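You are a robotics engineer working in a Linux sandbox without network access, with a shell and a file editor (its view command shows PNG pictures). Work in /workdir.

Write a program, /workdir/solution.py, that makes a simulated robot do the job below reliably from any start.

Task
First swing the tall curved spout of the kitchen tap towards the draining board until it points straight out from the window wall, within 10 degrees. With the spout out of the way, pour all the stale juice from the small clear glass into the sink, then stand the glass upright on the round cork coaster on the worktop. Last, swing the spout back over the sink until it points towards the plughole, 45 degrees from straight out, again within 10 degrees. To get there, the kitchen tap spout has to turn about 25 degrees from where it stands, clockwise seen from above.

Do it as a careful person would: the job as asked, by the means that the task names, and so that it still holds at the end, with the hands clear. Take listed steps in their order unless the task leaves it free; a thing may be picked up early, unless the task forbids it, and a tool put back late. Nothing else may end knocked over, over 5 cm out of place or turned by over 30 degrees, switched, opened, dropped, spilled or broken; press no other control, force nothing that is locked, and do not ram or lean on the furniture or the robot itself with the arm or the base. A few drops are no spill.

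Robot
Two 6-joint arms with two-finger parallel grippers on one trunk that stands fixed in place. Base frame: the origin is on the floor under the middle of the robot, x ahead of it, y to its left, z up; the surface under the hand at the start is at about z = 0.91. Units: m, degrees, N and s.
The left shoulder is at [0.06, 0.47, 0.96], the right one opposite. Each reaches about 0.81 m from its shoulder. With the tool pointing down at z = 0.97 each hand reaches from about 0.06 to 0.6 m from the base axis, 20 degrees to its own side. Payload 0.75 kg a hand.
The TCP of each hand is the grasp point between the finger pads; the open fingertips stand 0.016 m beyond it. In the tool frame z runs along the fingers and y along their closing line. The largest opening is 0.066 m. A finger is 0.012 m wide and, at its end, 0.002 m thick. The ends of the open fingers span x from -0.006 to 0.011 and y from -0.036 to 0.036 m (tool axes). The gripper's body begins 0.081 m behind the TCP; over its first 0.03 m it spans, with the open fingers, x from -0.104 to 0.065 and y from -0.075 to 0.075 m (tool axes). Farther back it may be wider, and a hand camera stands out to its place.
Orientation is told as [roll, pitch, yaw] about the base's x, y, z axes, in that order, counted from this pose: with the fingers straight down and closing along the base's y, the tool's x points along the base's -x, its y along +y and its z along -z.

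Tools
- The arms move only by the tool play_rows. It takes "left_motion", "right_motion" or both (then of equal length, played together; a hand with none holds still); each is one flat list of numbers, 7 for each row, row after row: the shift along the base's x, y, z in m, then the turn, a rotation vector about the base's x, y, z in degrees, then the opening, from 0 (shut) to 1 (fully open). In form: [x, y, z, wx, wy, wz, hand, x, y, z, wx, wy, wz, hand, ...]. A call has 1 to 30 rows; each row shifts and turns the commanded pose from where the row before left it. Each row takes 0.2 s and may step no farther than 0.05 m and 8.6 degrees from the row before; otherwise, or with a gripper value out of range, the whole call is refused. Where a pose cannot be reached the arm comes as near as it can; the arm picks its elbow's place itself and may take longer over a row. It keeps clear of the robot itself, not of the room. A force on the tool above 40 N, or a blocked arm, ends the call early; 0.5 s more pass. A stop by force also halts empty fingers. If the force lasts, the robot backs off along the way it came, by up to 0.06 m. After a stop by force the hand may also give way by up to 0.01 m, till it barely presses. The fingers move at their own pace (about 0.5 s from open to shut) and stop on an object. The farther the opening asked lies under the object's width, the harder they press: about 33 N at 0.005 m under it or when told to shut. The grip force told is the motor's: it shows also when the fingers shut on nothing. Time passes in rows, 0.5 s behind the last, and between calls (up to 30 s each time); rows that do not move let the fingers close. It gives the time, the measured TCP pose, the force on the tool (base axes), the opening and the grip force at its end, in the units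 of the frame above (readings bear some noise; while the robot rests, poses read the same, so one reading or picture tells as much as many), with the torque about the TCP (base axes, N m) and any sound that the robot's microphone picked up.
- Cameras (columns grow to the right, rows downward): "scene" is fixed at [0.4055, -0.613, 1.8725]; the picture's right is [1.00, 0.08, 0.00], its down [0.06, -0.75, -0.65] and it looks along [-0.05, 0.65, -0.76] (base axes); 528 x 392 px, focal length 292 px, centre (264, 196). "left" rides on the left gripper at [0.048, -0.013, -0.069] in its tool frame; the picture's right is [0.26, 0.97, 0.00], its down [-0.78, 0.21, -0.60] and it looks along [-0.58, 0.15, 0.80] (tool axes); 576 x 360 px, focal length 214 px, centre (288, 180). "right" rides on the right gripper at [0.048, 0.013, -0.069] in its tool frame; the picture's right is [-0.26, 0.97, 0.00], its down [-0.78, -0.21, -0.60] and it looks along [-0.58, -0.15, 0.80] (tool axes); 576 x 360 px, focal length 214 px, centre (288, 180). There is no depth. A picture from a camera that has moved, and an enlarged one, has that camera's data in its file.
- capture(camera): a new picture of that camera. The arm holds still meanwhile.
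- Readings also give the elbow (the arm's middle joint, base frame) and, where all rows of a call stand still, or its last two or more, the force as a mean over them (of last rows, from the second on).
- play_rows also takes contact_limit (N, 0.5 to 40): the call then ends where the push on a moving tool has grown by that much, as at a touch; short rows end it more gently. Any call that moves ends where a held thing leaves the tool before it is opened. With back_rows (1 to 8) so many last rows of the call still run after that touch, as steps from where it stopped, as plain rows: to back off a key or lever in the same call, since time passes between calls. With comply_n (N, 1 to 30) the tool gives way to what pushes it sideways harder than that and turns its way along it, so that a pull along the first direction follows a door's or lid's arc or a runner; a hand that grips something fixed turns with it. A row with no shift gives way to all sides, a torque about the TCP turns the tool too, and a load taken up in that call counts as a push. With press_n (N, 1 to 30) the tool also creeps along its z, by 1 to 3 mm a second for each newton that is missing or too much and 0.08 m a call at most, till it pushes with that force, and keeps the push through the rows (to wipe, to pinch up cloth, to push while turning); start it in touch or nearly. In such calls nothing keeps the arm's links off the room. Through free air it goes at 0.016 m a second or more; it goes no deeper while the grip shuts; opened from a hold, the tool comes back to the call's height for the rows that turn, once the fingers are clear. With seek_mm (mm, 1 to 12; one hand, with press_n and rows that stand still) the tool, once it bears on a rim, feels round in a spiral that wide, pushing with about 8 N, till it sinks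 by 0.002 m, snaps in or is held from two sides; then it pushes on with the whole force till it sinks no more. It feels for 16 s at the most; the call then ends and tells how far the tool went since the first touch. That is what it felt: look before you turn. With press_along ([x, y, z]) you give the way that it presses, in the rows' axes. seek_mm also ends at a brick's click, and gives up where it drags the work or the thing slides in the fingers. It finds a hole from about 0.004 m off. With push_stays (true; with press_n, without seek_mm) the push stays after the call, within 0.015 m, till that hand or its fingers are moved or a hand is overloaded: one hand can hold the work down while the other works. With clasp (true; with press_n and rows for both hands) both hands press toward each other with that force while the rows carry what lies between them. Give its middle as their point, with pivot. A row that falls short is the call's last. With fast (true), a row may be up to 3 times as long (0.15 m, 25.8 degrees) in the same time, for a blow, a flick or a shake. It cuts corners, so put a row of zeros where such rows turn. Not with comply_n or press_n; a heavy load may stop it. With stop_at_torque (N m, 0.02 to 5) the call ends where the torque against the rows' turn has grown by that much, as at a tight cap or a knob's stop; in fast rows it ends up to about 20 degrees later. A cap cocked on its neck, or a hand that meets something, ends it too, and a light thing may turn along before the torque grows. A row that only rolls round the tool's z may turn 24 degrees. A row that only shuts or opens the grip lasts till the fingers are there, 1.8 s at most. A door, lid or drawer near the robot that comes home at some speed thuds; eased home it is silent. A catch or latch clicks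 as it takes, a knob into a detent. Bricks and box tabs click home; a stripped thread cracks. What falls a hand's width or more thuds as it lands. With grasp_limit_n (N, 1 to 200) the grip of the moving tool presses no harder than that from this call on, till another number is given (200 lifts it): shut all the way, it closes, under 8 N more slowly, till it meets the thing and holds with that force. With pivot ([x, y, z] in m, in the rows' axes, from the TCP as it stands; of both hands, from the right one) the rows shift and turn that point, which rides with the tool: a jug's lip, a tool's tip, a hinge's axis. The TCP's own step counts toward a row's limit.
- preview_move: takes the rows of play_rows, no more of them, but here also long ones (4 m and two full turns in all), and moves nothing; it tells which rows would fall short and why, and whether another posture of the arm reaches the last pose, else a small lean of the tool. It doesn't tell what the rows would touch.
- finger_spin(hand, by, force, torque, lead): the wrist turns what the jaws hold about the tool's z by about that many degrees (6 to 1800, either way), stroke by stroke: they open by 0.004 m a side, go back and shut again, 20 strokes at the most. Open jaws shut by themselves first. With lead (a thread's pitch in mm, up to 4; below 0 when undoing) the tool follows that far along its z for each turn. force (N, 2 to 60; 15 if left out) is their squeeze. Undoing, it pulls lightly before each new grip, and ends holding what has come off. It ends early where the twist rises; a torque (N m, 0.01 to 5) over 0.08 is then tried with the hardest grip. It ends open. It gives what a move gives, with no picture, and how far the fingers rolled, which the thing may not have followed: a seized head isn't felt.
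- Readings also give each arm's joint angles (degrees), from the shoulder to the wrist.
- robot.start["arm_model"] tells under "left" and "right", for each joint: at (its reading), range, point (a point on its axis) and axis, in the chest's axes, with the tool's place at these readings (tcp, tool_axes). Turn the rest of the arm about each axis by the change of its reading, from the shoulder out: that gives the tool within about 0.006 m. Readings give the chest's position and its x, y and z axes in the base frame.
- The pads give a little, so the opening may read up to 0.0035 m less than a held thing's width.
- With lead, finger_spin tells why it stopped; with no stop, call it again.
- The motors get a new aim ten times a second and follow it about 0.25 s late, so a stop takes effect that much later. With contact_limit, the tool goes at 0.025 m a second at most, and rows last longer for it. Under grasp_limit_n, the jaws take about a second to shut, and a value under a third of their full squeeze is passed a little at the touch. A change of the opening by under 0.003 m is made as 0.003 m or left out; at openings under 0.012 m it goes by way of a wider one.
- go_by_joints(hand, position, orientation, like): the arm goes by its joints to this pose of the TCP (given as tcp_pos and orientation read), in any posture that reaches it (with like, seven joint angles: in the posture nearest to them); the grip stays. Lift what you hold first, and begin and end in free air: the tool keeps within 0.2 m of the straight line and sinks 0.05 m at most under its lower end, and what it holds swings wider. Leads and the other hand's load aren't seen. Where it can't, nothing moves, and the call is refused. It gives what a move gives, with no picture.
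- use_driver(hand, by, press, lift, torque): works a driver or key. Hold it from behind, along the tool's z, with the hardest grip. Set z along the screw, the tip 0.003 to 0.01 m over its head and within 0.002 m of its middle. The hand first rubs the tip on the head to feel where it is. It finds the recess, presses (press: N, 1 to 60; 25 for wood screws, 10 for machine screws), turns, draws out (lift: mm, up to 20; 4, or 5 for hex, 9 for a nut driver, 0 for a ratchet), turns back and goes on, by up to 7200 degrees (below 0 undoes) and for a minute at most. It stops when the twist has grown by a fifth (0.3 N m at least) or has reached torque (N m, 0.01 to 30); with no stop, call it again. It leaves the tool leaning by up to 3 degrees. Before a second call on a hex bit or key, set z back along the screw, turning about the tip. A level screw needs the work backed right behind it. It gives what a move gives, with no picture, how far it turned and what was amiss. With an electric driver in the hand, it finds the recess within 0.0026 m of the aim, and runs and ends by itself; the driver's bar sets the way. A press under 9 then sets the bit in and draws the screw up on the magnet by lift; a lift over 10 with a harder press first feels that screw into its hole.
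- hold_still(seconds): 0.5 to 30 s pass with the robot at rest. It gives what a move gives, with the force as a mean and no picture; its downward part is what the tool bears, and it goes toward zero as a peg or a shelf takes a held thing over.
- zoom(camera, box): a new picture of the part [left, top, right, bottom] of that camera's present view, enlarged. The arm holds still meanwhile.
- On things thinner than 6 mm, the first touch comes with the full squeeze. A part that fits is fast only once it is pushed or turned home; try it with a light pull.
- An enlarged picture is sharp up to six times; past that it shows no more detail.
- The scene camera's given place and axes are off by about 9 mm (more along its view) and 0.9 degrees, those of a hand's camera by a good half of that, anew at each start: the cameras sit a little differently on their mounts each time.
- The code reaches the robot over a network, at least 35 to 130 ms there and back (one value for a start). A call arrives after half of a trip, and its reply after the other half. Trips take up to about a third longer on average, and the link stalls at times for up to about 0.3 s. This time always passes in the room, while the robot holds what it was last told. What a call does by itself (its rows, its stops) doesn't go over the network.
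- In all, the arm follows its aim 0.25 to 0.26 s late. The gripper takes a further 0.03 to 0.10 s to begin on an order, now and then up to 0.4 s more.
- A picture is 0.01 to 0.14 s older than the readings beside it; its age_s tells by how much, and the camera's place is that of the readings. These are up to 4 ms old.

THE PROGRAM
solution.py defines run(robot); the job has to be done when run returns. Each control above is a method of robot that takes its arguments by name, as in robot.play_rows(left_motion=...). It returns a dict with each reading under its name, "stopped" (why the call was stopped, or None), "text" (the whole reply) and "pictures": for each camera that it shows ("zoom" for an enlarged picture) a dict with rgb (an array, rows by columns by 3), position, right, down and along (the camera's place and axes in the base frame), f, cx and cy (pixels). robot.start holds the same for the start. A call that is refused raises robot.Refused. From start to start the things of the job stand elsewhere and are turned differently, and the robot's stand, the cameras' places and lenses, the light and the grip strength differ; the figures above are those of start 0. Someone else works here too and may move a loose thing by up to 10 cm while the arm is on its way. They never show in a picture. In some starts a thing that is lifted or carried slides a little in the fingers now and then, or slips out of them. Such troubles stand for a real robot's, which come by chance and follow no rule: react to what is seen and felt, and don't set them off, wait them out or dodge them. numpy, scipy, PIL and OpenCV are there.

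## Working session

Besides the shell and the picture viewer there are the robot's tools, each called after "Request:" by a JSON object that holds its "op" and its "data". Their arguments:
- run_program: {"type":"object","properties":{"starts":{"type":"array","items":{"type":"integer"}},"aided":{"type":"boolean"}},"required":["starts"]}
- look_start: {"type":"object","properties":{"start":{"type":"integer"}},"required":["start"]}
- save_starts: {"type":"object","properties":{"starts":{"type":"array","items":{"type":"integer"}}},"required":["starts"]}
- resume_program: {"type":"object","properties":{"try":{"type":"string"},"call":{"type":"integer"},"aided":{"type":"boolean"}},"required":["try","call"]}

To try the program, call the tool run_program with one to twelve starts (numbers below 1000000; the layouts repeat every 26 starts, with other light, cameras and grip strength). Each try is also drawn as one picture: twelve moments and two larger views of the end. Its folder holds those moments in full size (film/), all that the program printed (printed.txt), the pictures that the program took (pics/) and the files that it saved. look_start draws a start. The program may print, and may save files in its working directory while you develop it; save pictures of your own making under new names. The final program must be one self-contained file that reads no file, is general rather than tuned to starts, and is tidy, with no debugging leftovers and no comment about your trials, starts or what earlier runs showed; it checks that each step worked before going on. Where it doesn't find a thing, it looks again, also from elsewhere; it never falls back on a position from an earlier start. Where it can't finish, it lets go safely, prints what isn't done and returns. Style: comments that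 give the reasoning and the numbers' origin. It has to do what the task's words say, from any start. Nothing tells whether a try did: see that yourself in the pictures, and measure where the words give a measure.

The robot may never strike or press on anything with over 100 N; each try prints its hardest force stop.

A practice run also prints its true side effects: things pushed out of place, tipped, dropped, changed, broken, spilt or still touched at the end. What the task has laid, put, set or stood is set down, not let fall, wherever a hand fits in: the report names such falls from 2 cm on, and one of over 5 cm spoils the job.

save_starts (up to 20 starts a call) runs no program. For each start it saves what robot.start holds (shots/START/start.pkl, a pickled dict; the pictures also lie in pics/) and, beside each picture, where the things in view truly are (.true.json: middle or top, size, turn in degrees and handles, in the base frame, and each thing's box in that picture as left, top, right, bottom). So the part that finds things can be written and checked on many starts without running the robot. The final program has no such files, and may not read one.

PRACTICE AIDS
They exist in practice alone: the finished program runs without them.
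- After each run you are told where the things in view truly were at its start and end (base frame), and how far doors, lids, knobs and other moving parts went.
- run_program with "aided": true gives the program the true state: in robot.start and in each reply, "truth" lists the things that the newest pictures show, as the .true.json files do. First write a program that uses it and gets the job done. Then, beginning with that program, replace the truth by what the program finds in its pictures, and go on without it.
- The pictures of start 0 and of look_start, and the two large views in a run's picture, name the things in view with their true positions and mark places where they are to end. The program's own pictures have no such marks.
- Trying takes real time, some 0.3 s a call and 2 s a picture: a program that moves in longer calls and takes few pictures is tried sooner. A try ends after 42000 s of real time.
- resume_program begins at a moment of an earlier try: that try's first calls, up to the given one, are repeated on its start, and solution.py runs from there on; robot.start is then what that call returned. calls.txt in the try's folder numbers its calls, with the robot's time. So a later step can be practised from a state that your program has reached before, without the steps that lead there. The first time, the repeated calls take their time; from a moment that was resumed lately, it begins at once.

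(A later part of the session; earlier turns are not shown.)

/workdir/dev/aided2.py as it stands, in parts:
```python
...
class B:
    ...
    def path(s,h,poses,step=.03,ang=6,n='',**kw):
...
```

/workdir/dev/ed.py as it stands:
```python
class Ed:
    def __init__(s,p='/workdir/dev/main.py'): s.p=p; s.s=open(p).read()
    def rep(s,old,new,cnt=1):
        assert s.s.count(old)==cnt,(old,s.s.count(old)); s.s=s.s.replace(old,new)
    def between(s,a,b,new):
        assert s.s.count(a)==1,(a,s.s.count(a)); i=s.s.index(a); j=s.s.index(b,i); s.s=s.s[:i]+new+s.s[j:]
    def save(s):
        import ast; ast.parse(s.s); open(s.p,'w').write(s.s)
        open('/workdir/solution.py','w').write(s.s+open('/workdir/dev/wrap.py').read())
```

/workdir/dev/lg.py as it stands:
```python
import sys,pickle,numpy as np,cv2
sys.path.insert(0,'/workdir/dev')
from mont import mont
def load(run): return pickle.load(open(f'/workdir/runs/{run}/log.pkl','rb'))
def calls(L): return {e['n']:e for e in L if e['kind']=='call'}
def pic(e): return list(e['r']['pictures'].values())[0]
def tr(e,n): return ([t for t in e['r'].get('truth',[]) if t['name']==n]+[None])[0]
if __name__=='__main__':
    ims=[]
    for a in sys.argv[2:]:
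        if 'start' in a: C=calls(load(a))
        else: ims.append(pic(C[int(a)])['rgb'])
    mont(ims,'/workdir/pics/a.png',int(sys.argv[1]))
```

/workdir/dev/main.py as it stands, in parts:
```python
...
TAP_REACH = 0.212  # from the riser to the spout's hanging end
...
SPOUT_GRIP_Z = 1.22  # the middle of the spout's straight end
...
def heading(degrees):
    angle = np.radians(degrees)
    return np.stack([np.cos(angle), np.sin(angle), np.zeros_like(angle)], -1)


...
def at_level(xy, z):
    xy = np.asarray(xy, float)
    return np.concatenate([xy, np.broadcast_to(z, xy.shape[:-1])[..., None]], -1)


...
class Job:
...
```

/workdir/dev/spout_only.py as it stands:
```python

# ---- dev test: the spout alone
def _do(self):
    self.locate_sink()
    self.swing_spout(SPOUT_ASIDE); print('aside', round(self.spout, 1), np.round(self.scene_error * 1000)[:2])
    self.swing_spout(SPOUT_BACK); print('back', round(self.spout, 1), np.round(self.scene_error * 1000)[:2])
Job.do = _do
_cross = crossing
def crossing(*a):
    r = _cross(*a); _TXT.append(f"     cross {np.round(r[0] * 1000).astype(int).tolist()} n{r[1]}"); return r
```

```bash
cd /workdir && python - <<'EOF'
import sys; sys.path.insert(0,'dev')
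from ed import Ed
e=Ed()
e.rep('''                return at_level((self.riser - TAP_REACH * heading(self.toward))[:2], SPOUT_GRIP_Z)
''','''                # The tap's outline and the sink's each place the riser to about 0.018 m, so their mean is taken.
                return at_level(((self.riser + expected) / 2 - TAP_REACH * heading(self.toward))[:2], SPOUT_GRIP_Z)
''')
e.save()
EOF
cat > dev/spout_err.py <<'EOF'
_see = Job.see_spout
_err = []
def _see2(self, lost=False):
    p = _see(self, lost)
    if not _err: _err.append(0.035 * heading(np.random.default_rng(int(p[0] * 1e6)).uniform(0, 360)))
    return p + _err[0]
Job.see_spout = _see2
EOF
cat dev/main.py dev/wrap.py dev/spout_only.py dev/spout_err.py > solution.py; python -c "import solution"
cat > dev/t73.py <<'EOF'
import sys,glob,re; sys.path.insert(0,'/workdir/dev')
from main import *
import lg
for run in sorted(glob.glob(f'runs/{sys.argv[1]}_*')):
    L=lg.load(run[5:]); out=[]; S=25.
    for i,e in enumerate(L):
        if e['kind']!='call': continue
        t=lg.tr(e,'kitchen tap spout')
        if t: S=t['now']
        if e['name']=='capture' and e['kw']['camera']=='left':
            f=[x for x in L[i+1:i+5] if x['kind']=='fit' and x['who'].endswith('sight_spout')][:3]
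            out.append(f"{max(x['fits'][0][1] for x in f)*100:.0f}")
        if e['who'].endswith('grip_spout/grip'):
            p=np.array(e['r']['left_tcp_pos'][:2])-(np.array([0.772,0.345])-0.212*heading(float(S))[:2])
            out.append(f"[{p[0]*1000:.0f},{p[1]*1000:.0f} o{e['r']['left_opening']*1000:.0f}]")
    print(run[9:],' '.join(out))
EOF
python dev/t73.py 019
```

```text
start12 43 57 42 42 [17,18 o20] 47 54 30 44 [13,17 o20]
start43 44 50 50 52 [2,14 o24] 39 55 39 41 [6,13 o22]
start44 47 50 37 54 [3,-4 o22] 34 50 53 52 [9,-5 o20]
start48 49 60 47 52 [10,-2 o19] 54 62 47 48 [10,-2 o19]
start53 45 58 44 54 [26,-1 o16] 50 54 49 44 [12,-1 o19]
start54 52 53 37 50 [17,0 o20] 52 49 52 43 [15,-1 o20]
```

Request:
{"op": "run_program", "data": {"starts": [70,71,72,73,74,75,76,77,78,79,80,81], "aided": true}}

```text
start 70: the program ran to its end; ended at 61 s after 37 calls; force stops 0; side effects: none; picture: runs/020_start70/film.png
truly, at the start (base frame, m): kitchen tap spout middle [0.696, 0.309, 1.279], turned to 25.0 degrees (shut 0.0, open 60.0); small glass middle [0.344, -0.235, 0.948], turned 128.0 degrees; kitchen sink top [0.56, 0.098, 0.748], turned -90.0 degrees; coaster middle [0.503, -0.274, 0.913], turned -66.0 degrees; cutlery top drawer middle [0.476, -0.458, 0.779], slid to 0.0 (shut 0.0, open 0.42); dish cloth middle [0.667, 0.489, 0.932], its own corners [[0.576, 0.519, 0.918], [0.657, 0.452, 0.918], [0.791, 0.464, 0.918], [0.705, 0.522, 0.957]], 28% lying open
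truly, at the end (base frame, m): kitchen tap spout middle [0.711, 0.287, 1.279], turned to 43.3 degrees (shut 0.0, open 60.0); small glass middle [0.344, -0.235, 0.948], turned 128.0 degrees; kitchen sink top [0.56, 0.098, 0.748], turned -90.0 degrees; coaster middle [0.503, -0.274, 0.913], turned -66.0 degrees; cutlery top drawer middle [0.476, -0.458, 0.779], slid to 0.0 (shut 0.0, open 0.42); dish cloth middle [0.667, 0.489, 0.932], its own corners [[0.576, 0.519, 0.918], [0.657, 0.452, 0.918], [0.791, 0.464, 0.918], [0.705, 0.522, 0.957]], 28% lying open
truly, parts that move: kitchen tap spout turns from 0 (shut) to 60 (open) degrees: 25 at the start, 3.1 to 43.3 on the way, 43.3 at the end; cutlery top drawer slides from 0 (shut) to 420 (open) mm: 0 at the start, 0 to 0 on the way, 0 at the end; kitchen tap lever turns from 0 (shut) to 40 (open) degrees: 0 at the start, 0 to 0 on the way, 0 at the end
aside 4.0 [ 8. 24.]
back 46.0 [21. 22.]
Done: the juice is poured out, the glass is on the coaster and the spout is back over the sink.

start 71: the program ran to its end; ended at 61 s after 37 calls; force stops 0; side effects: none; picture: runs/020_start71/film.png
truly, at the start (base frame, m): kitchen tap spout middle [0.696, 0.309, 1.279], turned to 25.0 degrees (shut 0.0, open 60.0); small glass middle [0.38, -0.194, 0.948], turned 117.0 degrees; kitchen sink top [0.56, 0.098, 0.748], turned -90.0 degrees; coaster middle [0.386, -0.371, 0.913], turned 10.0 degrees; cutlery top drawer middle [0.476, -0.458, 0.779], slid to 0.0 (shut 0.0, open 0.42); dish cloth middle [0.667, 0.489, 0.932], its own corners [[0.576, 0.519, 0.918], [0.657, 0.452, 0.918], [0.791, 0.464, 0.918], [0.705, 0.522, 0.957]], 28% lying open
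truly, at the end (base frame, m): kitchen tap spout middle [0.708, 0.29, 1.279], turned to 40.8 degrees (shut 0.0, open 60.0); small glass middle [0.38, -0.194, 0.948], turned 117.0 degrees; kitchen sink top [0.56, 0.098, 0.748], turned -90.0 degrees; coaster middle [0.386, -0.371, 0.913], turned 10.0 degrees; cutlery top drawer middle [0.476, -0.458, 0.779], slid to 0.0 (shut 0.0, open 0.42); dish cloth middle [0.667, 0.489, 0.932], its own corners [[0.576, 0.519, 0.918], [0.657, 0.452, 0.918], [0.791, 0.464, 0.918], [0.705, 0.522, 0.957]], 28% lying open
truly, parts that move: kitchen tap spout turns from 0 (shut) to 60 (open) degrees: 25 at the start, 1.8 to 40.8 on the way, 40.8 at the end; cutlery top drawer slides from 0 (shut) to 420 (open) mm: 0 at the start, 0 to 0 on the way, 0 at the end; kitchen tap lever turns from 0 (shut) to 40 (open) degrees: 0 at the start, 0 to 0 on the way, 0 at the end
aside 5.2 [  4. -17.]
back 44.4 [ 4. -8.]
Done: the juice is poured out, the glass is on the coaster and the spout is back over the sink.

start 72: the program ran to its end; ended at 63 s after 37 calls; force stops 0; side effects: none; picture: runs/020_start72/film.png
truly, at the start (base frame, m): kitchen tap spout middle [0.696, 0.309, 1.279], turned to 25.0 degrees (shut 0.0, open 60.0); small glass middle [0.313, -0.245, 0.948], turned -83.0 degrees; kitchen sink top [0.56, 0.098, 0.748], turned -90.0 degrees; coaster middle [0.434, -0.31, 0.913], turned 130.0 degrees; cutlery top drawer middle [0.476, -0.458, 0.779], slid to 0.0 (shut 0.0, open 0.42); dish cloth middle [0.667, 0.489, 0.932], its own corners [[0.576, 0.519, 0.918], [0.657, 0.452, 0.918], [0.791, 0.464, 0.918], [0.705, 0.522, 0.957]], 28% lying open
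truly, at the end (base frame, m): kitchen tap spout middle [0.712, 0.287, 1.279], turned to 44.0 degrees (shut 0.0, open 60.0); small glass middle [0.313, -0.245, 0.948], turned -83.0 degrees; kitchen sink top [0.56, 0.098, 0.748], turned -90.0 degrees; coaster middle [0.434, -0.31, 0.913], turned 130.0 degrees; cutlery top drawer middle [0.476, -0.458, 0.779], slid to 0.0 (shut 0.0, open 0.42); dish cloth middle [0.667, 0.489, 0.932], its own corners [[0.576, 0.519, 0.918], [0.657, 0.452, 0.918], [0.791, 0.464, 0.918], [0.705, 0.522, 0.957]], 28% lying open
truly, parts that move: kitchen tap spout turns from 0 (shut) to 60 (open) degrees: 25 at the start, 4.4 to 44 on the way, 44 at the end; cutlery top drawer slides from 0 (shut) to 420 (open) mm: 0 at the start, 0 to 0 on the way, 0 at the end; kitchen tap lever turns from 0 (shut) to 40 (open) degrees: 0 at the start, 0 to 0 on the way, 0 at the end
aside 4.1 [14. -3.]
back 45.0 [29. -6.]
Done: the juice is poured out, the glass is on the coaster and the spout is back over the sink.

start 73: the program ran to its end; ended at 59 s after 37 calls; force stops 0; side effects: none; picture: runs/020_start73/film.png
truly, at the start (base frame, m): kitchen tap spout middle [0.696, 0.309, 1.279], turned to 25.0 degrees (shut 0.0, open 60.0); small glass middle [0.298, -0.152, 0.948], turned 81.0 degrees; kitchen sink top [0.56, 0.098, 0.748], turned -90.0 degrees; coaster middle [0.483, -0.236, 0.913], turned 33.0 degrees; cutlery top drawer middle [0.476, -0.458, 0.779], slid to 0.0 (shut 0.0, open 0.42); dish cloth middle [0.667, 0.489, 0.932], its own corners [[0.576, 0.519, 0.918], [0.657, 0.452, 0.918], [0.791, 0.464, 0.918], [0.705, 0.522, 0.957]], 28% lying open
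truly, at the end (base frame, m): kitchen tap spout middle [0.712, 0.286, 1.279], turned to 44.5 degrees (shut 0.0, open 60.0); small glass middle [0.298, -0.152, 0.948], turned 81.0 degrees; kitchen sink top [0.56, 0.098, 0.748], turned -90.0 degrees; coaster middle [0.483, -0.236, 0.913], turned 33.0 degrees; cutlery top drawer middle [0.476, -0.458, 0.779], slid to 0.0 (shut 0.0, open 0.42); dish cloth middle [0.667, 0.489, 0.932], its own corners [[0.576, 0.519, 0.918], [0.657, 0.452, 0.918], [0.791, 0.464, 0.918], [0.705, 0.522, 0.957]], 28% lying open
truly, parts that move: kitchen tap spout turns from 0 (shut) to 60 (open) degrees: 25 at the start, 3 to 44.5 on the way, 44.5 at the end; cutlery top drawer slides from 0 (shut) to 420 (open) mm: 0 at the start, 0 to 0 on the way, 0 at the end; kitchen tap lever turns from 0 (shut) to 40 (open) degrees: 0 at the start, 0 to 0 on the way, 0 at the end
aside 3.5 [-28.   0.]
back 45.0 [-26.   0.]
Done: the juice is poured out, the glass is on the coaster and the spout is back over the sink.

start 74: the program ran to its end; ended at 62 s after 37 calls; force stops 0; side effects: none; picture: runs/020_start74/film.png
truly, at the start (base frame, m): kitchen tap spout middle [0.696, 0.309, 1.279], turned to 25.0 degrees (shut 0.0, open 60.0); small glass middle [0.325, -0.08, 0.948], turned -173.0 degrees; kitchen sink top [0.56, 0.098, 0.748], turned -90.0 degrees; coaster middle [0.5, -0.36, 0.913], turned 121.0 degrees; cutlery top drawer middle [0.476, -0.458, 0.779], slid to 0.0 (shut 0.0, open 0.42); dish cloth middle [0.667, 0.489, 0.932], its own corners [[0.576, 0.519, 0.918], [0.657, 0.452, 0.918], [0.791, 0.464, 0.918], [0.705, 0.522, 0.957]], 28% lying open
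truly, at the end (base frame, m): kitchen tap spout middle [0.709, 0.29, 1.279], turned to 41.1 degrees (shut 0.0, open 60.0); small glass middle [0.325, -0.08, 0.948], turned -173.0 degrees; kitchen sink top [0.56, 0.098, 0.748], turned -90.0 degrees; coaster middle [0.5, -0.36, 0.913], turned 121.0 degrees; cutlery top drawer middle [0.476, -0.458, 0.779], slid to 0.0 (shut 0.0, open 0.42); dish cloth middle [0.667, 0.489, 0.932], its own corners [[0.576, 0.519, 0.918], [0.657, 0.452, 0.918], [0.791, 0.464, 0.918], [0.705, 0.522, 0.957]], 28% lying open
truly, parts that move: kitchen tap spout turns from 0 (shut) to 60 (open) degrees: 25 at the start, -0.5 to 41.1 on the way, 41.1 at the end; cutlery top drawer slides from 0 (shut) to 420 (open) mm: 0 at the start, 0 to 0 on the way, 0 at the end; kitchen tap lever turns from 0 (shut) to 40 (open) degrees: 0 at the start, 0 to 0 on the way, 0 at the end
aside 3.6 [  6. -14.]
back 45.7 [  4. -18.]
Done: the juice is poured out, the glass is on the coaster and the spout is back over the sink.

start 75: the program ran to its end; ended at 65 s after 40 calls; force stops 0; side effects: none; picture: runs/020_start75/film.png
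truly, at the start (base frame, m): kitchen tap spout middle [0.696, 0.309, 1.279], turned to 25.0 degrees (shut 0.0, open 60.0); small glass middle [0.315, -0.218, 0.948], turned -125.0 degrees; kitchen sink top [0.56, 0.098, 0.748], turned -90.0 degrees; coaster middle [0.414, -0.237, 0.913], turned -18.0 degrees; cutlery top drawer middle [0.476, -0.458, 0.779], slid to 0.0 (shut 0.0, open 0.42); dish cloth middle [0.667, 0.489, 0.932], its own corners [[0.576, 0.519, 0.918], [0.657, 0.452, 0.918], [0.791, 0.464, 0.918], [0.705, 0.522, 0.957]], 28% lying open
truly, at the end (base frame, m): kitchen tap spout middle [0.708, 0.29, 1.279], turned to 40.7 degrees (shut 0.0, open 60.0); small glass middle [0.315, -0.218, 0.948], turned -125.0 degrees; kitchen sink top [0.56, 0.098, 0.748], turned -90.0 degrees; coaster middle [0.414, -0.237, 0.913], turned -18.0 degrees; cutlery top drawer middle [0.476, -0.458, 0.779], slid to 0.0 (shut 0.0, open 0.42); dish cloth middle [0.667, 0.489, 0.932], its own corners [[0.576, 0.519, 0.918], [0.657, 0.452, 0.918], [0.791, 0.464, 0.918], [0.705, 0.522, 0.957]], 28% lying open
truly, parts that move: kitchen tap spout turns from 0 (shut) to 60 (open) degrees: 25 at the start, -0.3 to 40.7 on the way, 40.7 at the end; cutlery top drawer slides from 0 (shut) to 420 (open) mm: 0 at the start, 0 to 0 on the way, 0 at the end; kitchen tap lever turns from 0 (shut) to 40 (open) degrees: 0 at the start, 0 to 0 on the way, 0 at the end
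aside 4.0 [31. 30.]
back 43.9 [53. 37.]
Done: the juice is poured out, the glass is on the coaster and the spout is back over the sink.

start 76: the program ran to its end; ended at 62 s after 37 calls; force stops 0; side effects: none; picture: runs/020_start76/film.png
truly, at the start (base frame, m): kitchen tap spout middle [0.696, 0.309, 1.279], turned to 25.0 degrees (shut 0.0, open 60.0); small glass middle [0.303, -0.205, 0.948], turned -42.0 degrees; kitchen sink top [0.56, 0.098, 0.748], turned -90.0 degrees; coaster middle [0.368, -0.398, 0.913], turned 25.0 degrees; cutlery top drawer middle [0.476, -0.458, 0.779], slid to 0.0 (shut 0.0, open 0.42); dish cloth middle [0.667, 0.489, 0.932], its own corners [[0.576, 0.519, 0.918], [0.657, 0.452, 0.918], [0.791, 0.464, 0.918], [0.705, 0.522, 0.957]], 28% lying open
truly, at the end (base frame, m): kitchen tap spout middle [0.711, 0.287, 1.279], turned to 43.6 degrees (shut 0.0, open 60.0); small glass middle [0.303, -0.205, 0.948], turned -42.0 degrees; kitchen sink top [0.56, 0.098, 0.748], turned -90.0 degrees; coaster middle [0.368, -0.398, 0.913], turned 25.0 degrees; cutlery top drawer middle [0.476, -0.458, 0.779], slid to 0.0 (shut 0.0, open 0.42); dish cloth middle [0.667, 0.489, 0.932], its own corners [[0.576, 0.519, 0.918], [0.657, 0.452, 0.918], [0.791, 0.464, 0.918], [0.705, 0.522, 0.957]], 28% lying open
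truly, parts that move: kitchen tap spout turns from 0 (shut) to 60 (open) degrees: 25 at the start, 3.6 to 43.6 on the way, 43.6 at the end; cutlery top drawer slides from 0 (shut) to 420 (open) mm: 0 at the start, 0 to 0 on the way, 0 at the end; kitchen tap lever turns from 0 (shut) to 40 (open) degrees: 0 at the start, 0 to 0 on the way, 0 at the end
aside 3.9 [  8. -31.]
back 44.7 [ 12. -33.]
Done: the juice is poured out, the glass is on the coaster and the spout is back over the sink.

start 77: the program ran to its end; ended at 61 s after 37 calls; force stops 0; side effects: none; picture: runs/020_start77/film.png
truly, at the start (base frame, m): kitchen tap spout middle [0.696, 0.309, 1.279], turned to 25.0 degrees (shut 0.0, open 60.0); small glass middle [0.322, -0.223, 0.948], turned -63.0 degrees; kitchen sink top [0.56, 0.098, 0.748], turned -90.0 degrees; coaster middle [0.356, -0.395, 0.913], turned -115.0 degrees; cutlery top drawer middle [0.476, -0.458, 0.779], slid to 0.0 (shut 0.0, open 0.42); dish cloth middle [0.667, 0.489, 0.932], its own corners [[0.576, 0.519, 0.918], [0.657, 0.452, 0.918], [0.791, 0.464, 0.918], [0.705, 0.522, 0.957]], 28% lying open
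truly, at the end (base frame, m): kitchen tap spout middle [0.712, 0.287, 1.279], turned to 44.0 degrees (shut 0.0, open 60.0); small glass middle [0.322, -0.223, 0.948], turned -63.0 degrees; kitchen sink top [0.56, 0.098, 0.748], turned -90.0 degrees; coaster middle [0.356, -0.395, 0.913], turned -115.0 degrees; cutlery top drawer middle [0.476, -0.458, 0.779], slid to 0.0 (shut 0.0, open 0.42); dish cloth middle [0.667, 0.489, 0.932], its own corners [[0.576, 0.519, 0.918], [0.657, 0.452, 0.918], [0.791, 0.464, 0.918], [0.705, 0.522, 0.957]], 28% lying open
truly, parts that move: kitchen tap spout turns from 0 (shut) to 60 (open) degrees: 25 at the start, 3.7 to 44 on the way, 44 at the end; cutlery top drawer slides from 0 (shut) to 420 (open) mm: 0 at the start, 0 to 0 on the way, 0 at the end; kitchen tap lever turns from 0 (shut) to 40 (open) degrees: 0 at the start, 0 to 0 on the way, 0 at the end
aside 4.0 [ -5. -25.]
back 45.2 [-12. -30.]
Done: the juice is poured out, the glass is on the coaster and the spout is back over the sink.

start 78: the program ran to its end; ended at 63 s after 37 calls; force stops 0; side effects: none; picture: runs/020_start78/film.png
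truly, at the start (base frame, m): kitchen tap spout middle [0.696, 0.309, 1.279], turned to 25.0 degrees (shut 0.0, open 60.0); small glass middle [0.359, -0.223, 0.948], turned 163.0 degrees; kitchen sink top [0.56, 0.098, 0.748], turned -90.0 degrees; coaster middle [0.503, -0.347, 0.913], turned -178.0 degrees; cutlery top drawer middle [0.476, -0.458, 0.779], slid to 0.0 (shut 0.0, open 0.42); dish cloth middle [0.667, 0.489, 0.932], its own corners [[0.576, 0.519, 0.918], [0.657, 0.452, 0.918], [0.791, 0.464, 0.918], [0.705, 0.522, 0.957]], 28% lying open
truly, at the end (base frame, m): kitchen tap spout middle [0.71, 0.288, 1.279], turned to 42.6 degrees (shut 0.0, open 60.0); small glass middle [0.359, -0.223, 0.948], turned 163.0 degrees; kitchen sink top [0.56, 0.098, 0.748], turned -90.0 degrees; coaster middle [0.503, -0.347, 0.913], turned -178.0 degrees; cutlery top drawer middle [0.476, -0.458, 0.779], slid to 0.0 (shut 0.0, open 0.42); dish cloth middle [0.667, 0.489, 0.932], its own corners [[0.576, 0.519, 0.918], [0.657, 0.452, 0.918], [0.791, 0.464, 0.918], [0.705, 0.522, 0.957]], 28% lying open
truly, parts that move: kitchen tap spout turns from 0 (shut) to 60 (open) degrees: 25 at the start, 2.4 to 42.6 on the way, 42.6 at the end; cutlery top drawer slides from 0 (shut) to 420 (open) mm: 0 at the start, 0 to 0 on the way, 0 at the end; kitchen tap lever turns from 0 (shut) to 40 (open) degrees: 0 at the start, 0 to 0 on the way, 0 at the end
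aside 3.6 [  2. -47.]
back 44.2 [  3. -50.]
Done: the juice is poured out, the glass is on the coaster and the spout is back over the sink.

start 79: the program ran to its end; ended at 65 s after 37 calls; force stops 0; side effects: none; picture: runs/020_start79/film.png
truly, at the start (base frame, m): kitchen tap spout middle [0.696, 0.309, 1.279], turned to 25.0 degrees (shut 0.0, open 60.0); small glass middle [0.32, -0.176, 0.948], turned 51.0 degrees; kitchen sink top [0.56, 0.098, 0.748], turned -90.0 degrees; coaster middle [0.368, -0.433, 0.913], turned -86.0 degrees; cutlery top drawer middle [0.476, -0.458, 0.779], slid to 0.0 (shut 0.0, open 0.42); dish cloth middle [0.667, 0.489, 0.932], its own corners [[0.576, 0.519, 0.918], [0.657, 0.452, 0.918], [0.791, 0.464, 0.918], [0.705, 0.522, 0.957]], 28% lying open
truly, at the end (base frame, m): kitchen tap spout middle [0.711, 0.287, 1.279], turned to 43.2 degrees (shut 0.0, open 60.0); small glass middle [0.32, -0.176, 0.948], turned 51.0 degrees; kitchen sink top [0.56, 0.098, 0.748], turned -90.0 degrees; coaster middle [0.368, -0.433, 0.913], turned -86.0 degrees; cutlery top drawer middle [0.476, -0.458, 0.779], slid to 0.0 (shut 0.0, open 0.42)
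truly, parts that move: kitchen tap spout turns from 0 (shut) to 60 (open) degrees: 25 at the start, 3.1 to 43.2 on the way, 43.2 at the end; cutlery top drawer slides from 0 (shut) to 420 (open) mm: 0 at the start, 0 to 0 on the way, 0 at the end; kitchen tap lever turns from 0 (shut) to 40 (open) degrees: 0 at the start, 0 to 0 on the way, 0 at the end
aside 4.2 [-4. 31.]
back 43.9 [-14.  33.]
Done: the juice is poured out, the glass is on the coaster and the spout is back over the sink.

start 80: the program ran to its end; ended at 58 s after 37 calls; force stops 0; side effects: none; picture: runs/020_start80/film.png
truly, at the start (base frame, m): kitchen tap spout middle [0.696, 0.309, 1.279], turned to 25.0 degrees (shut 0.0, open 60.0); small glass middle [0.314, -0.067, 0.948], turned -162.0 degrees; kitchen sink top [0.56, 0.098, 0.748], turned -90.0 degrees; coaster middle [0.365, -0.334, 0.913], turned 59.0 degrees; cutlery top drawer middle [0.476, -0.458, 0.779], slid to 0.0 (shut 0.0, open 0.42); dish cloth middle [0.667, 0.489, 0.932], its own corners [[0.576, 0.519, 0.918], [0.657, 0.452, 0.918], [0.791, 0.464, 0.918], [0.705, 0.522, 0.957]], 28% lying open
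truly, at the end (base frame, m): kitchen tap spout middle [0.71, 0.288, 1.279], turned to 42.9 degrees (shut 0.0, open 60.0); small glass middle [0.314, -0.067, 0.948], turned -162.0 degrees; kitchen sink top [0.56, 0.098, 0.748], turned -90.0 degrees; coaster middle [0.365, -0.334, 0.913], turned 59.0 degrees; cutlery top drawer middle [0.476, -0.458, 0.779], slid to 0.0 (shut 0.0, open 0.42); dish cloth middle [0.667, 0.489, 0.932], its own corners [[0.576, 0.519, 0.918], [0.657, 0.452, 0.918], [0.791, 0.464, 0.918], [0.705, 0.522, 0.957]], 28% lying open
truly, parts that move: kitchen tap spout turns from 0 (shut) to 60 (open) degrees: 25 at the start, 0.7 to 42.9 on the way, 42.9 at the end; cutlery top drawer slides from 0 (shut) to 420 (open) mm: 0 at the start, 0 to 0 on the way, 0 at the end; kitchen tap lever turns from 0 (shut) to 40 (open) degrees: 0 at the start, 0 to 0 on the way, 0 at the end
aside 2.6 [ -7. -28.]
back 44.2 [ -5. -31.]
Done: the juice is poured out, the glass is on the coaster and the spout is back over the sink.

start 81: the program ran to its end; ended at 63 s after 37 calls; force stops 0; side effects: none; picture: runs/020_start81/film.png
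truly, at the start (base frame, m): kitchen tap spout middle [0.696, 0.309, 1.279], turned to 25.0 degrees (shut 0.0, open 60.0); small glass middle [0.306, -0.205, 0.948], turned 79.0 degrees; kitchen sink top [0.56, 0.098, 0.748], turned -90.0 degrees; coaster middle [0.38, -0.355, 0.913], turned -79.0 degrees; cutlery top drawer middle [0.476, -0.458, 0.779], slid to 0.0 (shut 0.0, open 0.42); dish cloth middle [0.667, 0.489, 0.932], its own corners [[0.576, 0.519, 0.918], [0.657, 0.452, 0.918], [0.791, 0.464, 0.918], [0.705, 0.522, 0.957]], 28% lying open
truly, at the end (base frame, m): kitchen tap spout middle [0.713, 0.285, 1.279], turned to 45.4 degrees (shut 0.0, open 60.0); small glass middle [0.306, -0.205, 0.948], turned 79.0 degrees; kitchen sink top [0.56, 0.098, 0.748], turned -90.0 degrees; coaster middle [0.38, -0.355, 0.913], turned -79.0 degrees; cutlery top drawer middle [0.476, -0.458, 0.779], slid to 0.0 (shut 0.0, open 0.42); dish cloth middle [0.667, 0.489, 0.932], its own corners [[0.576, 0.519, 0.918], [0.657, 0.452, 0.918], [0.791, 0.464, 0.918], [0.705, 0.522, 0.957]], 28% lying open
truly, parts that move: kitchen tap spout turns from 0 (shut) to 60 (open) degrees: 25 at the start, 5.1 to 45.4 on the way, 45.4 at the end; cutlery top drawer slides from 0 (shut) to 420 (open) mm: 0 at the start, 0 to 0 on the way, 0 at the end; kitchen tap lever turns from 0 (shut) to 40 (open) degrees: 0 at the start, 0 to 0 on the way, 0 at the end
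aside 4.2 [14. 12.]
back 45.8 [22. 13.]
Done: the juice is poured out, the glass is on the coaster and the spout is back over the sink.
```

```bash
cd /workdir && wc -l dev/main.py && sed -n 1,330p dev/main.py
```

```text
963 dev/main.py
"""Pour a glass of juice into the sink, with the tap's spout swung aside meanwhile.

The left hand swings the spout; the right hand carries the glass. A thing is
found by laying its outline over a picture and moving that until it lies on the
picture's edges. The scene camera tells roughly where things are. As the hands
lie some degrees and millimetres off their readings, each hand makes its last
approach in steps, by its own camera. Units: m, degrees, N; base frame.
"""
import itertools

import cv2
import numpy as np
from scipy.spatial.transform import Rotation

UP = np.array([0.0, 0.0, 1.0])
WORKTOP = 0.91  # from the robot's description

# Shapes of the things, measured in pictures of them. Their places are searched for.
DECK = WORKTOP + 0.007  # top of the sink unit
BASIN = np.array([0.30, 0.43])  # the basin's opening: front to back, and across
DECK_FRONT, DECK_BACK, DECK_END = -0.195, 0.255, -0.262  # the unit's edges, from the basin's middle
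WORKTOP_FRONT = -0.31  # the worktop's edge, from the basin's middle
RISER_FROM_BASIN = (0.212, 0.247)  # where the tap is mounted on the unit
TAP_REACH = 0.212  # from the riser to the spout's hanging end
RISER_FOOT_Z, BEND_Z, TIP_Z = 1.01, 1.293, 1.18
PIPE_R, HEAD_R = 0.011, 0.012
COASTER_R, COASTER_TOP = 0.045, WORKTOP + 0.006
GLASS_H, RIM_R, FOOT_R = 0.075, 0.0295, 0.025
FLOOR_H, FLOOR_R, TAPER = 0.007, 0.0242, 0.06  # the inside of the glass
# A finger's outline near its tip as the hand camera sees it (tool axes, jaws open).
FINGER = np.array([[-0.0111, 0.036, -0.014], [0, 0.033, 0.016], [0.0096, 0.033, 0.016], [0.0152, 0.0493, -0.014]])

# The spout's angle from straight out, from the task. It allows 10 degrees; the angle is known to about 3.
SPOUT_FIRST, SPOUT_ASIDE, SPOUT_BACK, SPOUT_SLACK = 25.0, 0.0, 45.0, 6.0
SPOUT_LEAST = 4.0  # straight out is the swivel's end stop, so the hand aims no farther than this
SPOUT_GRIP_Z = 1.22  # the middle of the spout's straight end
SPOUT_TILT = 13  # fingers slightly down: the wrist then stays 20 degrees from its straight, singular posture
# Where the hand looks at the spout from: way back, to the left, and up. The first look clears a place that is
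# 0.06 m off and lines the hand up; the others keep the spout in the gap between the fingers.
SPOUT_LOOKS = ((0.15, 0.005, 0), (0.13, 0.05, 0), (0.13, -0.037, 0), (0.12, -0.025, 0.015), (0.12, 0.035, 0.015),
               (0.11, 0.04, -0.01), (0.11, -0.03, -0.01), (0.11, 0.005, 0))

GLASS_GRIP_H = 0.04  # above the centre of weight, where the glass is 0.055 m wide
GLASS_TILT = 45  # fingers this far down keep the hand camera off the worktop and the hand away from the rim
CARRY_LEVEL = DECK + 0.03  # of the glass's foot: low, so that a slip does little harm
NEAREST = 0.19  # the arm is nearly folded with a tilted hand this close to its shoulder
# The approach to the glass: way back from it, height over the grip, tilt, and how far the glass may seem
# to shift from one look to the next (the way covered times the hand's 6 degrees, and the fit's error).
APPROACH = ((0.095, 0.055, 52, 0.025), (0.08, 0.018, GLASS_TILT, 0.018),
            (0.045, 0.005, GLASS_TILT, 0.012), (0.022, 0.0, GLASS_TILT, 0.010))
MOVED = 0.14  # a thing may be moved by 0.1 m, and the scene camera is off by up to 0.04 m there


class Trouble(Exception):
    """The job cannot be finished."""


class Slipped(Exception):
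    """The glass has left the fingers."""


# ---------------------------------------------------------------- geometry

def heading(degrees):
    angle = np.radians(degrees)
    return np.stack([np.cos(angle), np.sin(angle), np.zeros_like(angle)], -1)


def bearing(vector):
    return np.degrees(np.arctan2(vector[..., 1], vector[..., 0]))


def unit(vector):
    return vector / (np.linalg.norm(vector, axis=-1, keepdims=True) + 1e-12)


def apart(a, b):
    """Distance seen from above."""
    return float(np.linalg.norm(a[:2] - b[:2]))


def at_level(xy, z):
    xy = np.asarray(xy, float)
    return np.concatenate([xy, np.broadcast_to(z, xy.shape[:-1])[..., None]], -1)


def turned(vector):
    """The matrix of a rotation vector given in degrees."""
    return Rotation.from_rotvec(vector, degrees=True).as_matrix()


def tool_axes(azimuth, tilt):
    """Fingers toward this azimuth and this far below level, closing along a level line."""
    along = np.cos(np.radians(tilt)) * heading(azimuth) - np.sin(np.radians(tilt)) * UP
    across = heading(azimuth + 90)
    return np.column_stack([np.cross(across, along), across, along])


def line(a, b, count):
    """Points from a to b; like all curves here, for many poses at once."""
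    return a[..., None, :] + (b - a)[..., None, :] * np.linspace(0, 1, count)[:, None]


def arc(middle, radius, start, end, count):
    return middle[:, None] + np.reshape(radius, (-1, 1, 1)) * heading(np.linspace(start, end, count, axis=-1))


# ---------------------------------------------------------------- pictures

class View:
    """A picture with its camera, which tells how well curves in the room lie on its edges."""

    def __init__(self, picture, shift=0.0):
        self.rgb = np.asarray(picture["rgb"], np.float32)
        self.eye = np.array(picture["position"], float) + shift
        self.axes = np.array([picture["right"], picture["down"], picture["along"]], float)
        self.f = float(picture["f"])
        self.centre = np.array([picture["cx"], picture["cy"]], float)
        self.size = np.array(self.rgb.shape[1::-1])
        self._maps = {}

    def pixels(self, points):
        seen = (points - self.eye) @ self.axes.T
        return self.centre + self.f * seen[..., :2] / np.maximum(seen[..., 2:], 1e-3)

    def scale(self, point):
        """Pixels to the metre at this point."""
        return self.f / max((point - self.eye) @ self.axes[2], 0.02)

    def slide(self, point, normal, onto):
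        """The point moved along its line of sight to the plane through `onto`."""
        ray = point - self.eye
        return self.eye + ray * ((onto - self.eye) @ normal) / (ray @ normal)

    def channel(self, name):
        """Colour measures that are ratios, so that they hold in bright and in dim light."""
        if name not in self._maps:
            r, g, b = cv2.split(cv2.GaussianBlur(self.rgb, (0, 0), 0.7))
            if name == "shade":
                image = np.log(self.rgb + 25)
            elif name == "dark":
                image = -np.log(r + g + b + 60)
            elif name == "warm":  # wood, cork and juice against the grey sink
                image = np.clip((r - b) / (r + 15), 0, 0.4)
            elif name == "pale":  # the floor of the glass greys what lies under it
                image = -np.clip((r - b) / (r + 10), 0, 0.6)
            elif name == "cork":  # hue: cork is yellower than the wood, even in glare
                image = np.clip((g - b) / (np.maximum(r - b, 0.25 * r) + 10), 0.25, 0.75)
            else:  # "juice": it has next to no blue, and less green than the yellow cloth
                image = (np.minimum(r, g / 0.55) - b) / (r + 10) - 3 * np.maximum(g / (r + 10) - 0.76, 0)
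                image = np.clip(image, 0.45, 1)
            self._maps[name] = image
        return self._maps[name]

    @staticmethod
    def _read(image, pixels):
        flat = np.clip(pixels.reshape(-1, 2) - 0.5, -9, 9999).astype(np.float32)
        padded = np.zeros((-(-len(flat) // 1024) * 1024, 2), np.float32)  # remap wants a block
        padded[:len(flat)] = flat
        values = cv2.remap(image, padded.reshape(-1, 1024, 2), None, cv2.INTER_LINEAR)
        return values.reshape(len(padded), -1)[:len(flat)].reshape(*pixels.shape[:-1], -1)

    def values(self, name, points):
        return self._read(self.channel(name), self.pixels(points))[..., 0]

    def _steps(self, name, blur, curve):
        """The height of the picture's step across and along each piece of a curve."""
        if (name, blur) not in self._maps:
            soft = cv2.GaussianBlur(self.channel(name), (0, 0), blur)
            gain = np.sqrt(2 * np.pi) * np.hypot(blur, 0.7) / 8  # a sharp step reads its height at any blur
            self._maps[name, blur] = [cv2.Sobel(soft, cv2.CV_32F, dx, 1 - dx) * gain for dx in (1, 0)]
        pixels = self.pixels(curve)
        middle = (pixels[..., 1:, :] + pixels[..., :-1, :]) / 2
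        way = unit(np.diff(pixels, axis=-2)).astype(np.float32)
        gx, gy = (self._read(slope, middle) for slope in self._maps[name, blur])
        inside = ((middle > 4) & (middle < self.size - 4)).all(-1)[..., None]
        return inside * (gx * way[..., 1:] - gy * way[..., :1]), gx * way[..., :1] + gy * way[..., 1:]

    def edge(self, blur, curve, half=0.12):
        """0 to 1 for each piece: an edge of any colour runs along it. A step of `half` gives 0.5."""
        across, along = (np.sqrt((step ** 2).mean(-1)) for step in self._steps("shade", blur, curve))
        clear = np.maximum(across - 1.5 * along, 0)
        return clear / (clear + half)

    def roughness(self, curve):
        """For each piece: how much the picture changes along it."""
        return np.abs(self._steps("shade", 1.0, curve)[1]).mean(-1)

    def border(self, name, blur, curve, half):
        """As edge, but this colour measure has to be higher on the curve's left."""
        across, along = self._steps(name, blur, curve)
        clear = np.maximum(across[..., 0] - np.abs(along[..., 0]), 0)
        return clear / (clear + half)


def climb(score, pose, step):
    """Go uphill from a pose in halving steps. A number whose step is zero stays."""
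    moves = np.array(list(itertools.product(*[(0, -1, 1) if s else (0,) for s in step])))
    moves = moves[np.abs(moves).sum(1) <= 3] * step
    for scale in (1, 0.5, 0.25):
        for _ in range(12):
            scores = score(pose + scale * moves)
            best = int(np.argmax(scores))
            pose = pose + scale * moves[best]
            if best == 0:
                break
    return pose, float(scores[best])


def search(score, blurs, centre, reach, step, tries=4):
    """The best fits as (pose, score), best first: a grid on the blurred picture, then climbs on sharper ones."""
    step = np.array(step, float)
    ticks = [c + s * np.arange(-round(r / s), round(r / s) + 1) if r else [c] for c, r, s in zip(centre, reach, step)]
    poses = np.stack(np.meshgrid(*ticks, indexing="ij"), -1).reshape(-1, len(ticks))
    scores = np.concatenate([score(part, blurs[0]) for part in np.array_split(poses, len(poses) // 3000 + 1)])
    fits = []
    while len(fits) < tries and np.isfinite(scores).any():
        pose = poses[np.argmax(scores)]
        scores[(np.abs(poses - pose) <= 2.5 * step).all(1)] = -np.inf
        for blur in blurs:
            pose, value = climb(lambda p: score(p, blur), pose, step / 2 * blur / blurs[0])
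        fits.append((pose, value))
    return sorted(fits, key=lambda fit: -fit[1])


# ---------------------------------------------------------------- the things' outlines
# A pose is x, y, z, then a lean about x and about y (which also takes up a hand
# camera's error of angle), then the juice's level.

def lean_of(poses):
    return turned(at_level(poses[..., 3:5], 0.0))


def placed(shape, poses, eye):
    """The curves of a shape, which is drawn upright at the origin, at each pose."""
    lean = lean_of(poses)
    curves = shape(np.einsum("nji,nj->ni", lean, eye - poses[:, :3]), poses[:, 5])
    return [poses[:, None, :3] + curve @ lean.transpose(0, 2, 1) for curve in curves]


def lean_cost(poses):
    """Keeps a fit upright unless the picture says otherwise."""
    return 0.0003 * (poses[:, 3:5] ** 2).sum(1)


def tap_score(view, poses, blur):
    """Here a pose is the riser's place and the spout's bearing. A pipe has an edge on both
    sides, unlike a window frame, and is smooth lengthwise, unlike the gap between two pipes."""
    riser, back = poses[:, :3], heading(poses[:, 3])

    def point(out, z):
        return riser - out * back + (z - SPOUT_GRIP_Z) * UP

    turn = np.linspace(0, np.pi, 21)[:, None]
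    bend = point(TAP_REACH / 2, BEND_Z)[:, None] + TAP_REACH / 2 * (np.sin(turn) * UP + np.cos(turn) * back[:, None])
    pipes = ((line(point(0, RISER_FOOT_Z), point(0, BEND_Z), 17), PIPE_R), (bend, PIPE_R),
             (line(point(TAP_REACH, BEND_Z), point(TAP_REACH, TIP_Z), 15), HEAD_R))
    pieces = []
    for axis, radius in pipes:
        side = radius * unit(np.cross(np.gradient(axis, axis=1), axis - view.eye))
        left, right = (view.edge(blur, axis + s * side) + 0.02 for s in (1, -1))
        rough = (view.roughness(axis + 0.4 * side) + view.roughness(axis - 0.4 * side)) / 2
        pieces.append(np.sqrt(left * right) * 0.2 / (0.2 + rough))
    return np.hstack(pieces).mean(1)


def head_shape(eye, _):
    """The spout's straight end: its sides, its tip, and lines that run up its face from the tip."""
    tip, side = (TIP_Z - SPOUT_GRIP_Z) * UP, HEAD_R * heading(bearing(eye) + 90)
    sides = [line(tip + s * side, tip + s * side + (BEND_Z - TIP_Z - 0.01) * UP, 17) for s in (1, -1)]
    face = [line(tip + s * side + 0.003 * UP, tip + s * side + 0.05 * UP, 13) for s in (-0.7, -0.25, 0.25, 0.7)]
    return [*sides, line(tip - side, tip + side, 7), *face]


def head_score(view, poses, blur):
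    """From close by, highlights make edges inside a pipe too. Only the head is smooth lengthwise up to a cut end."""
    left, right, tip, *face = placed(head_shape, poses, view.eye)
    left, right, tip = (view.edge(blur, curve) + 0.02 for curve in (left, right, tip))
    smooth = 0.04 / (0.04 + np.hstack([view.roughness(curve) for curve in face]).mean(1))
    return smooth * np.sqrt(np.sqrt(left * right).mean(1) * tip.mean(1)) - lean_cost(poses)


def cone_outline(eye, low, low_r, high, high_r):
    """The near arc of a cone's foot, its two sides, and the near and far arcs of its top."""
    foot, top = (np.broadcast_to(np.multiply.outer(z, UP), eye.shape) for z in (low, high))
    radius_at_eye = low_r + (high_r - low_r) * (eye[:, 2] - low) / (high - low)
    half = np.degrees(np.arccos(np.clip(radius_at_eye / (np.hypot(eye[:, 0], eye[:, 1]) + 1e-9), -0.99, 0.99)))
    first, last = bearing(eye) - half, bearing(eye) + half
    bottom, near = arc(foot, low_r, first, last, 15), arc(top, high_r, last, first, 15)
    sides = line(bottom[:, -1], near[:, 0], 9), line(near[:, -1], bottom[:, 0], 9)
    return [bottom, *sides, near, arc(top, high_r, last, first + 360, 15)]


def juice_shape(eye, level):
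    level = np.clip(level, 0.015, GLASS_H - 0.005)
    return cone_outline(eye, FLOOR_H, FLOOR_R, level, FLOOR_R + TAPER * (level - FLOOR_H))


def juice_score(view, poses, blur):
    """The orange ends at the surface's near arc where the window glares in it, else at its far arc."""
    curves = placed(juice_shape, poses, view.eye)
    bottom, right, left, near, far = (view.border("juice", blur, curve, 0.15).mean(1) for curve in curves)
    return (bottom + right + left + np.maximum(0.8 * near, 0.5 * far)) / 3.8 - lean_cost(poses)


def empty_shape(eye, _):
    origin = np.zeros_like(eye)
    sides = cone_outline(eye, 0.0, FOOT_R, GLASS_H, RIM_R)[1:3]
    return [arc(origin + FLOOR_H * UP, FLOOR_R, 0, 360, 31), arc(origin + GLASS_H * UP, RIM_R, 0, 360, 31), *sides]


def empty_score(view, poses, blur):
    """The empty glass shows by its pale floor, and faintly by its rim and sides."""
    floor, *walls = placed(empty_shape, poses, view.eye)
    rim, right, left = (view.edge(blur, curve, 0.06).mean(1) for curve in walls)
    return (2 * view.border("pale", blur, floor, 0.06).mean(1) + rim + (right + left) / 2) / 4 - lean_cost(poses)


def coaster_shape(eye, _):
    return [arc(np.zeros_like(eye), COASTER_R * share, 0, 360, 41) for share in (1, 0.85)]


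def coaster_score(view, poses, blur):
    """A round border that has cork's colour inside it."""
    ring, inner = placed(coaster_shape, poses, view.eye)
    hue, warm = view.values("cork", inner[:, 1:]), view.values("warm", inner[:, 1:])
    cork = (hue > 0.35) & (hue < 0.72) & (warm > 0.25) & (view.values("juice", inner[:, 1:]) < 0.75)
    return (cork * (2 * view.border("cork", blur, ring, 0.04) + view.edge(blur, ring))).mean(1) / 3 - lean_cost(poses)
```

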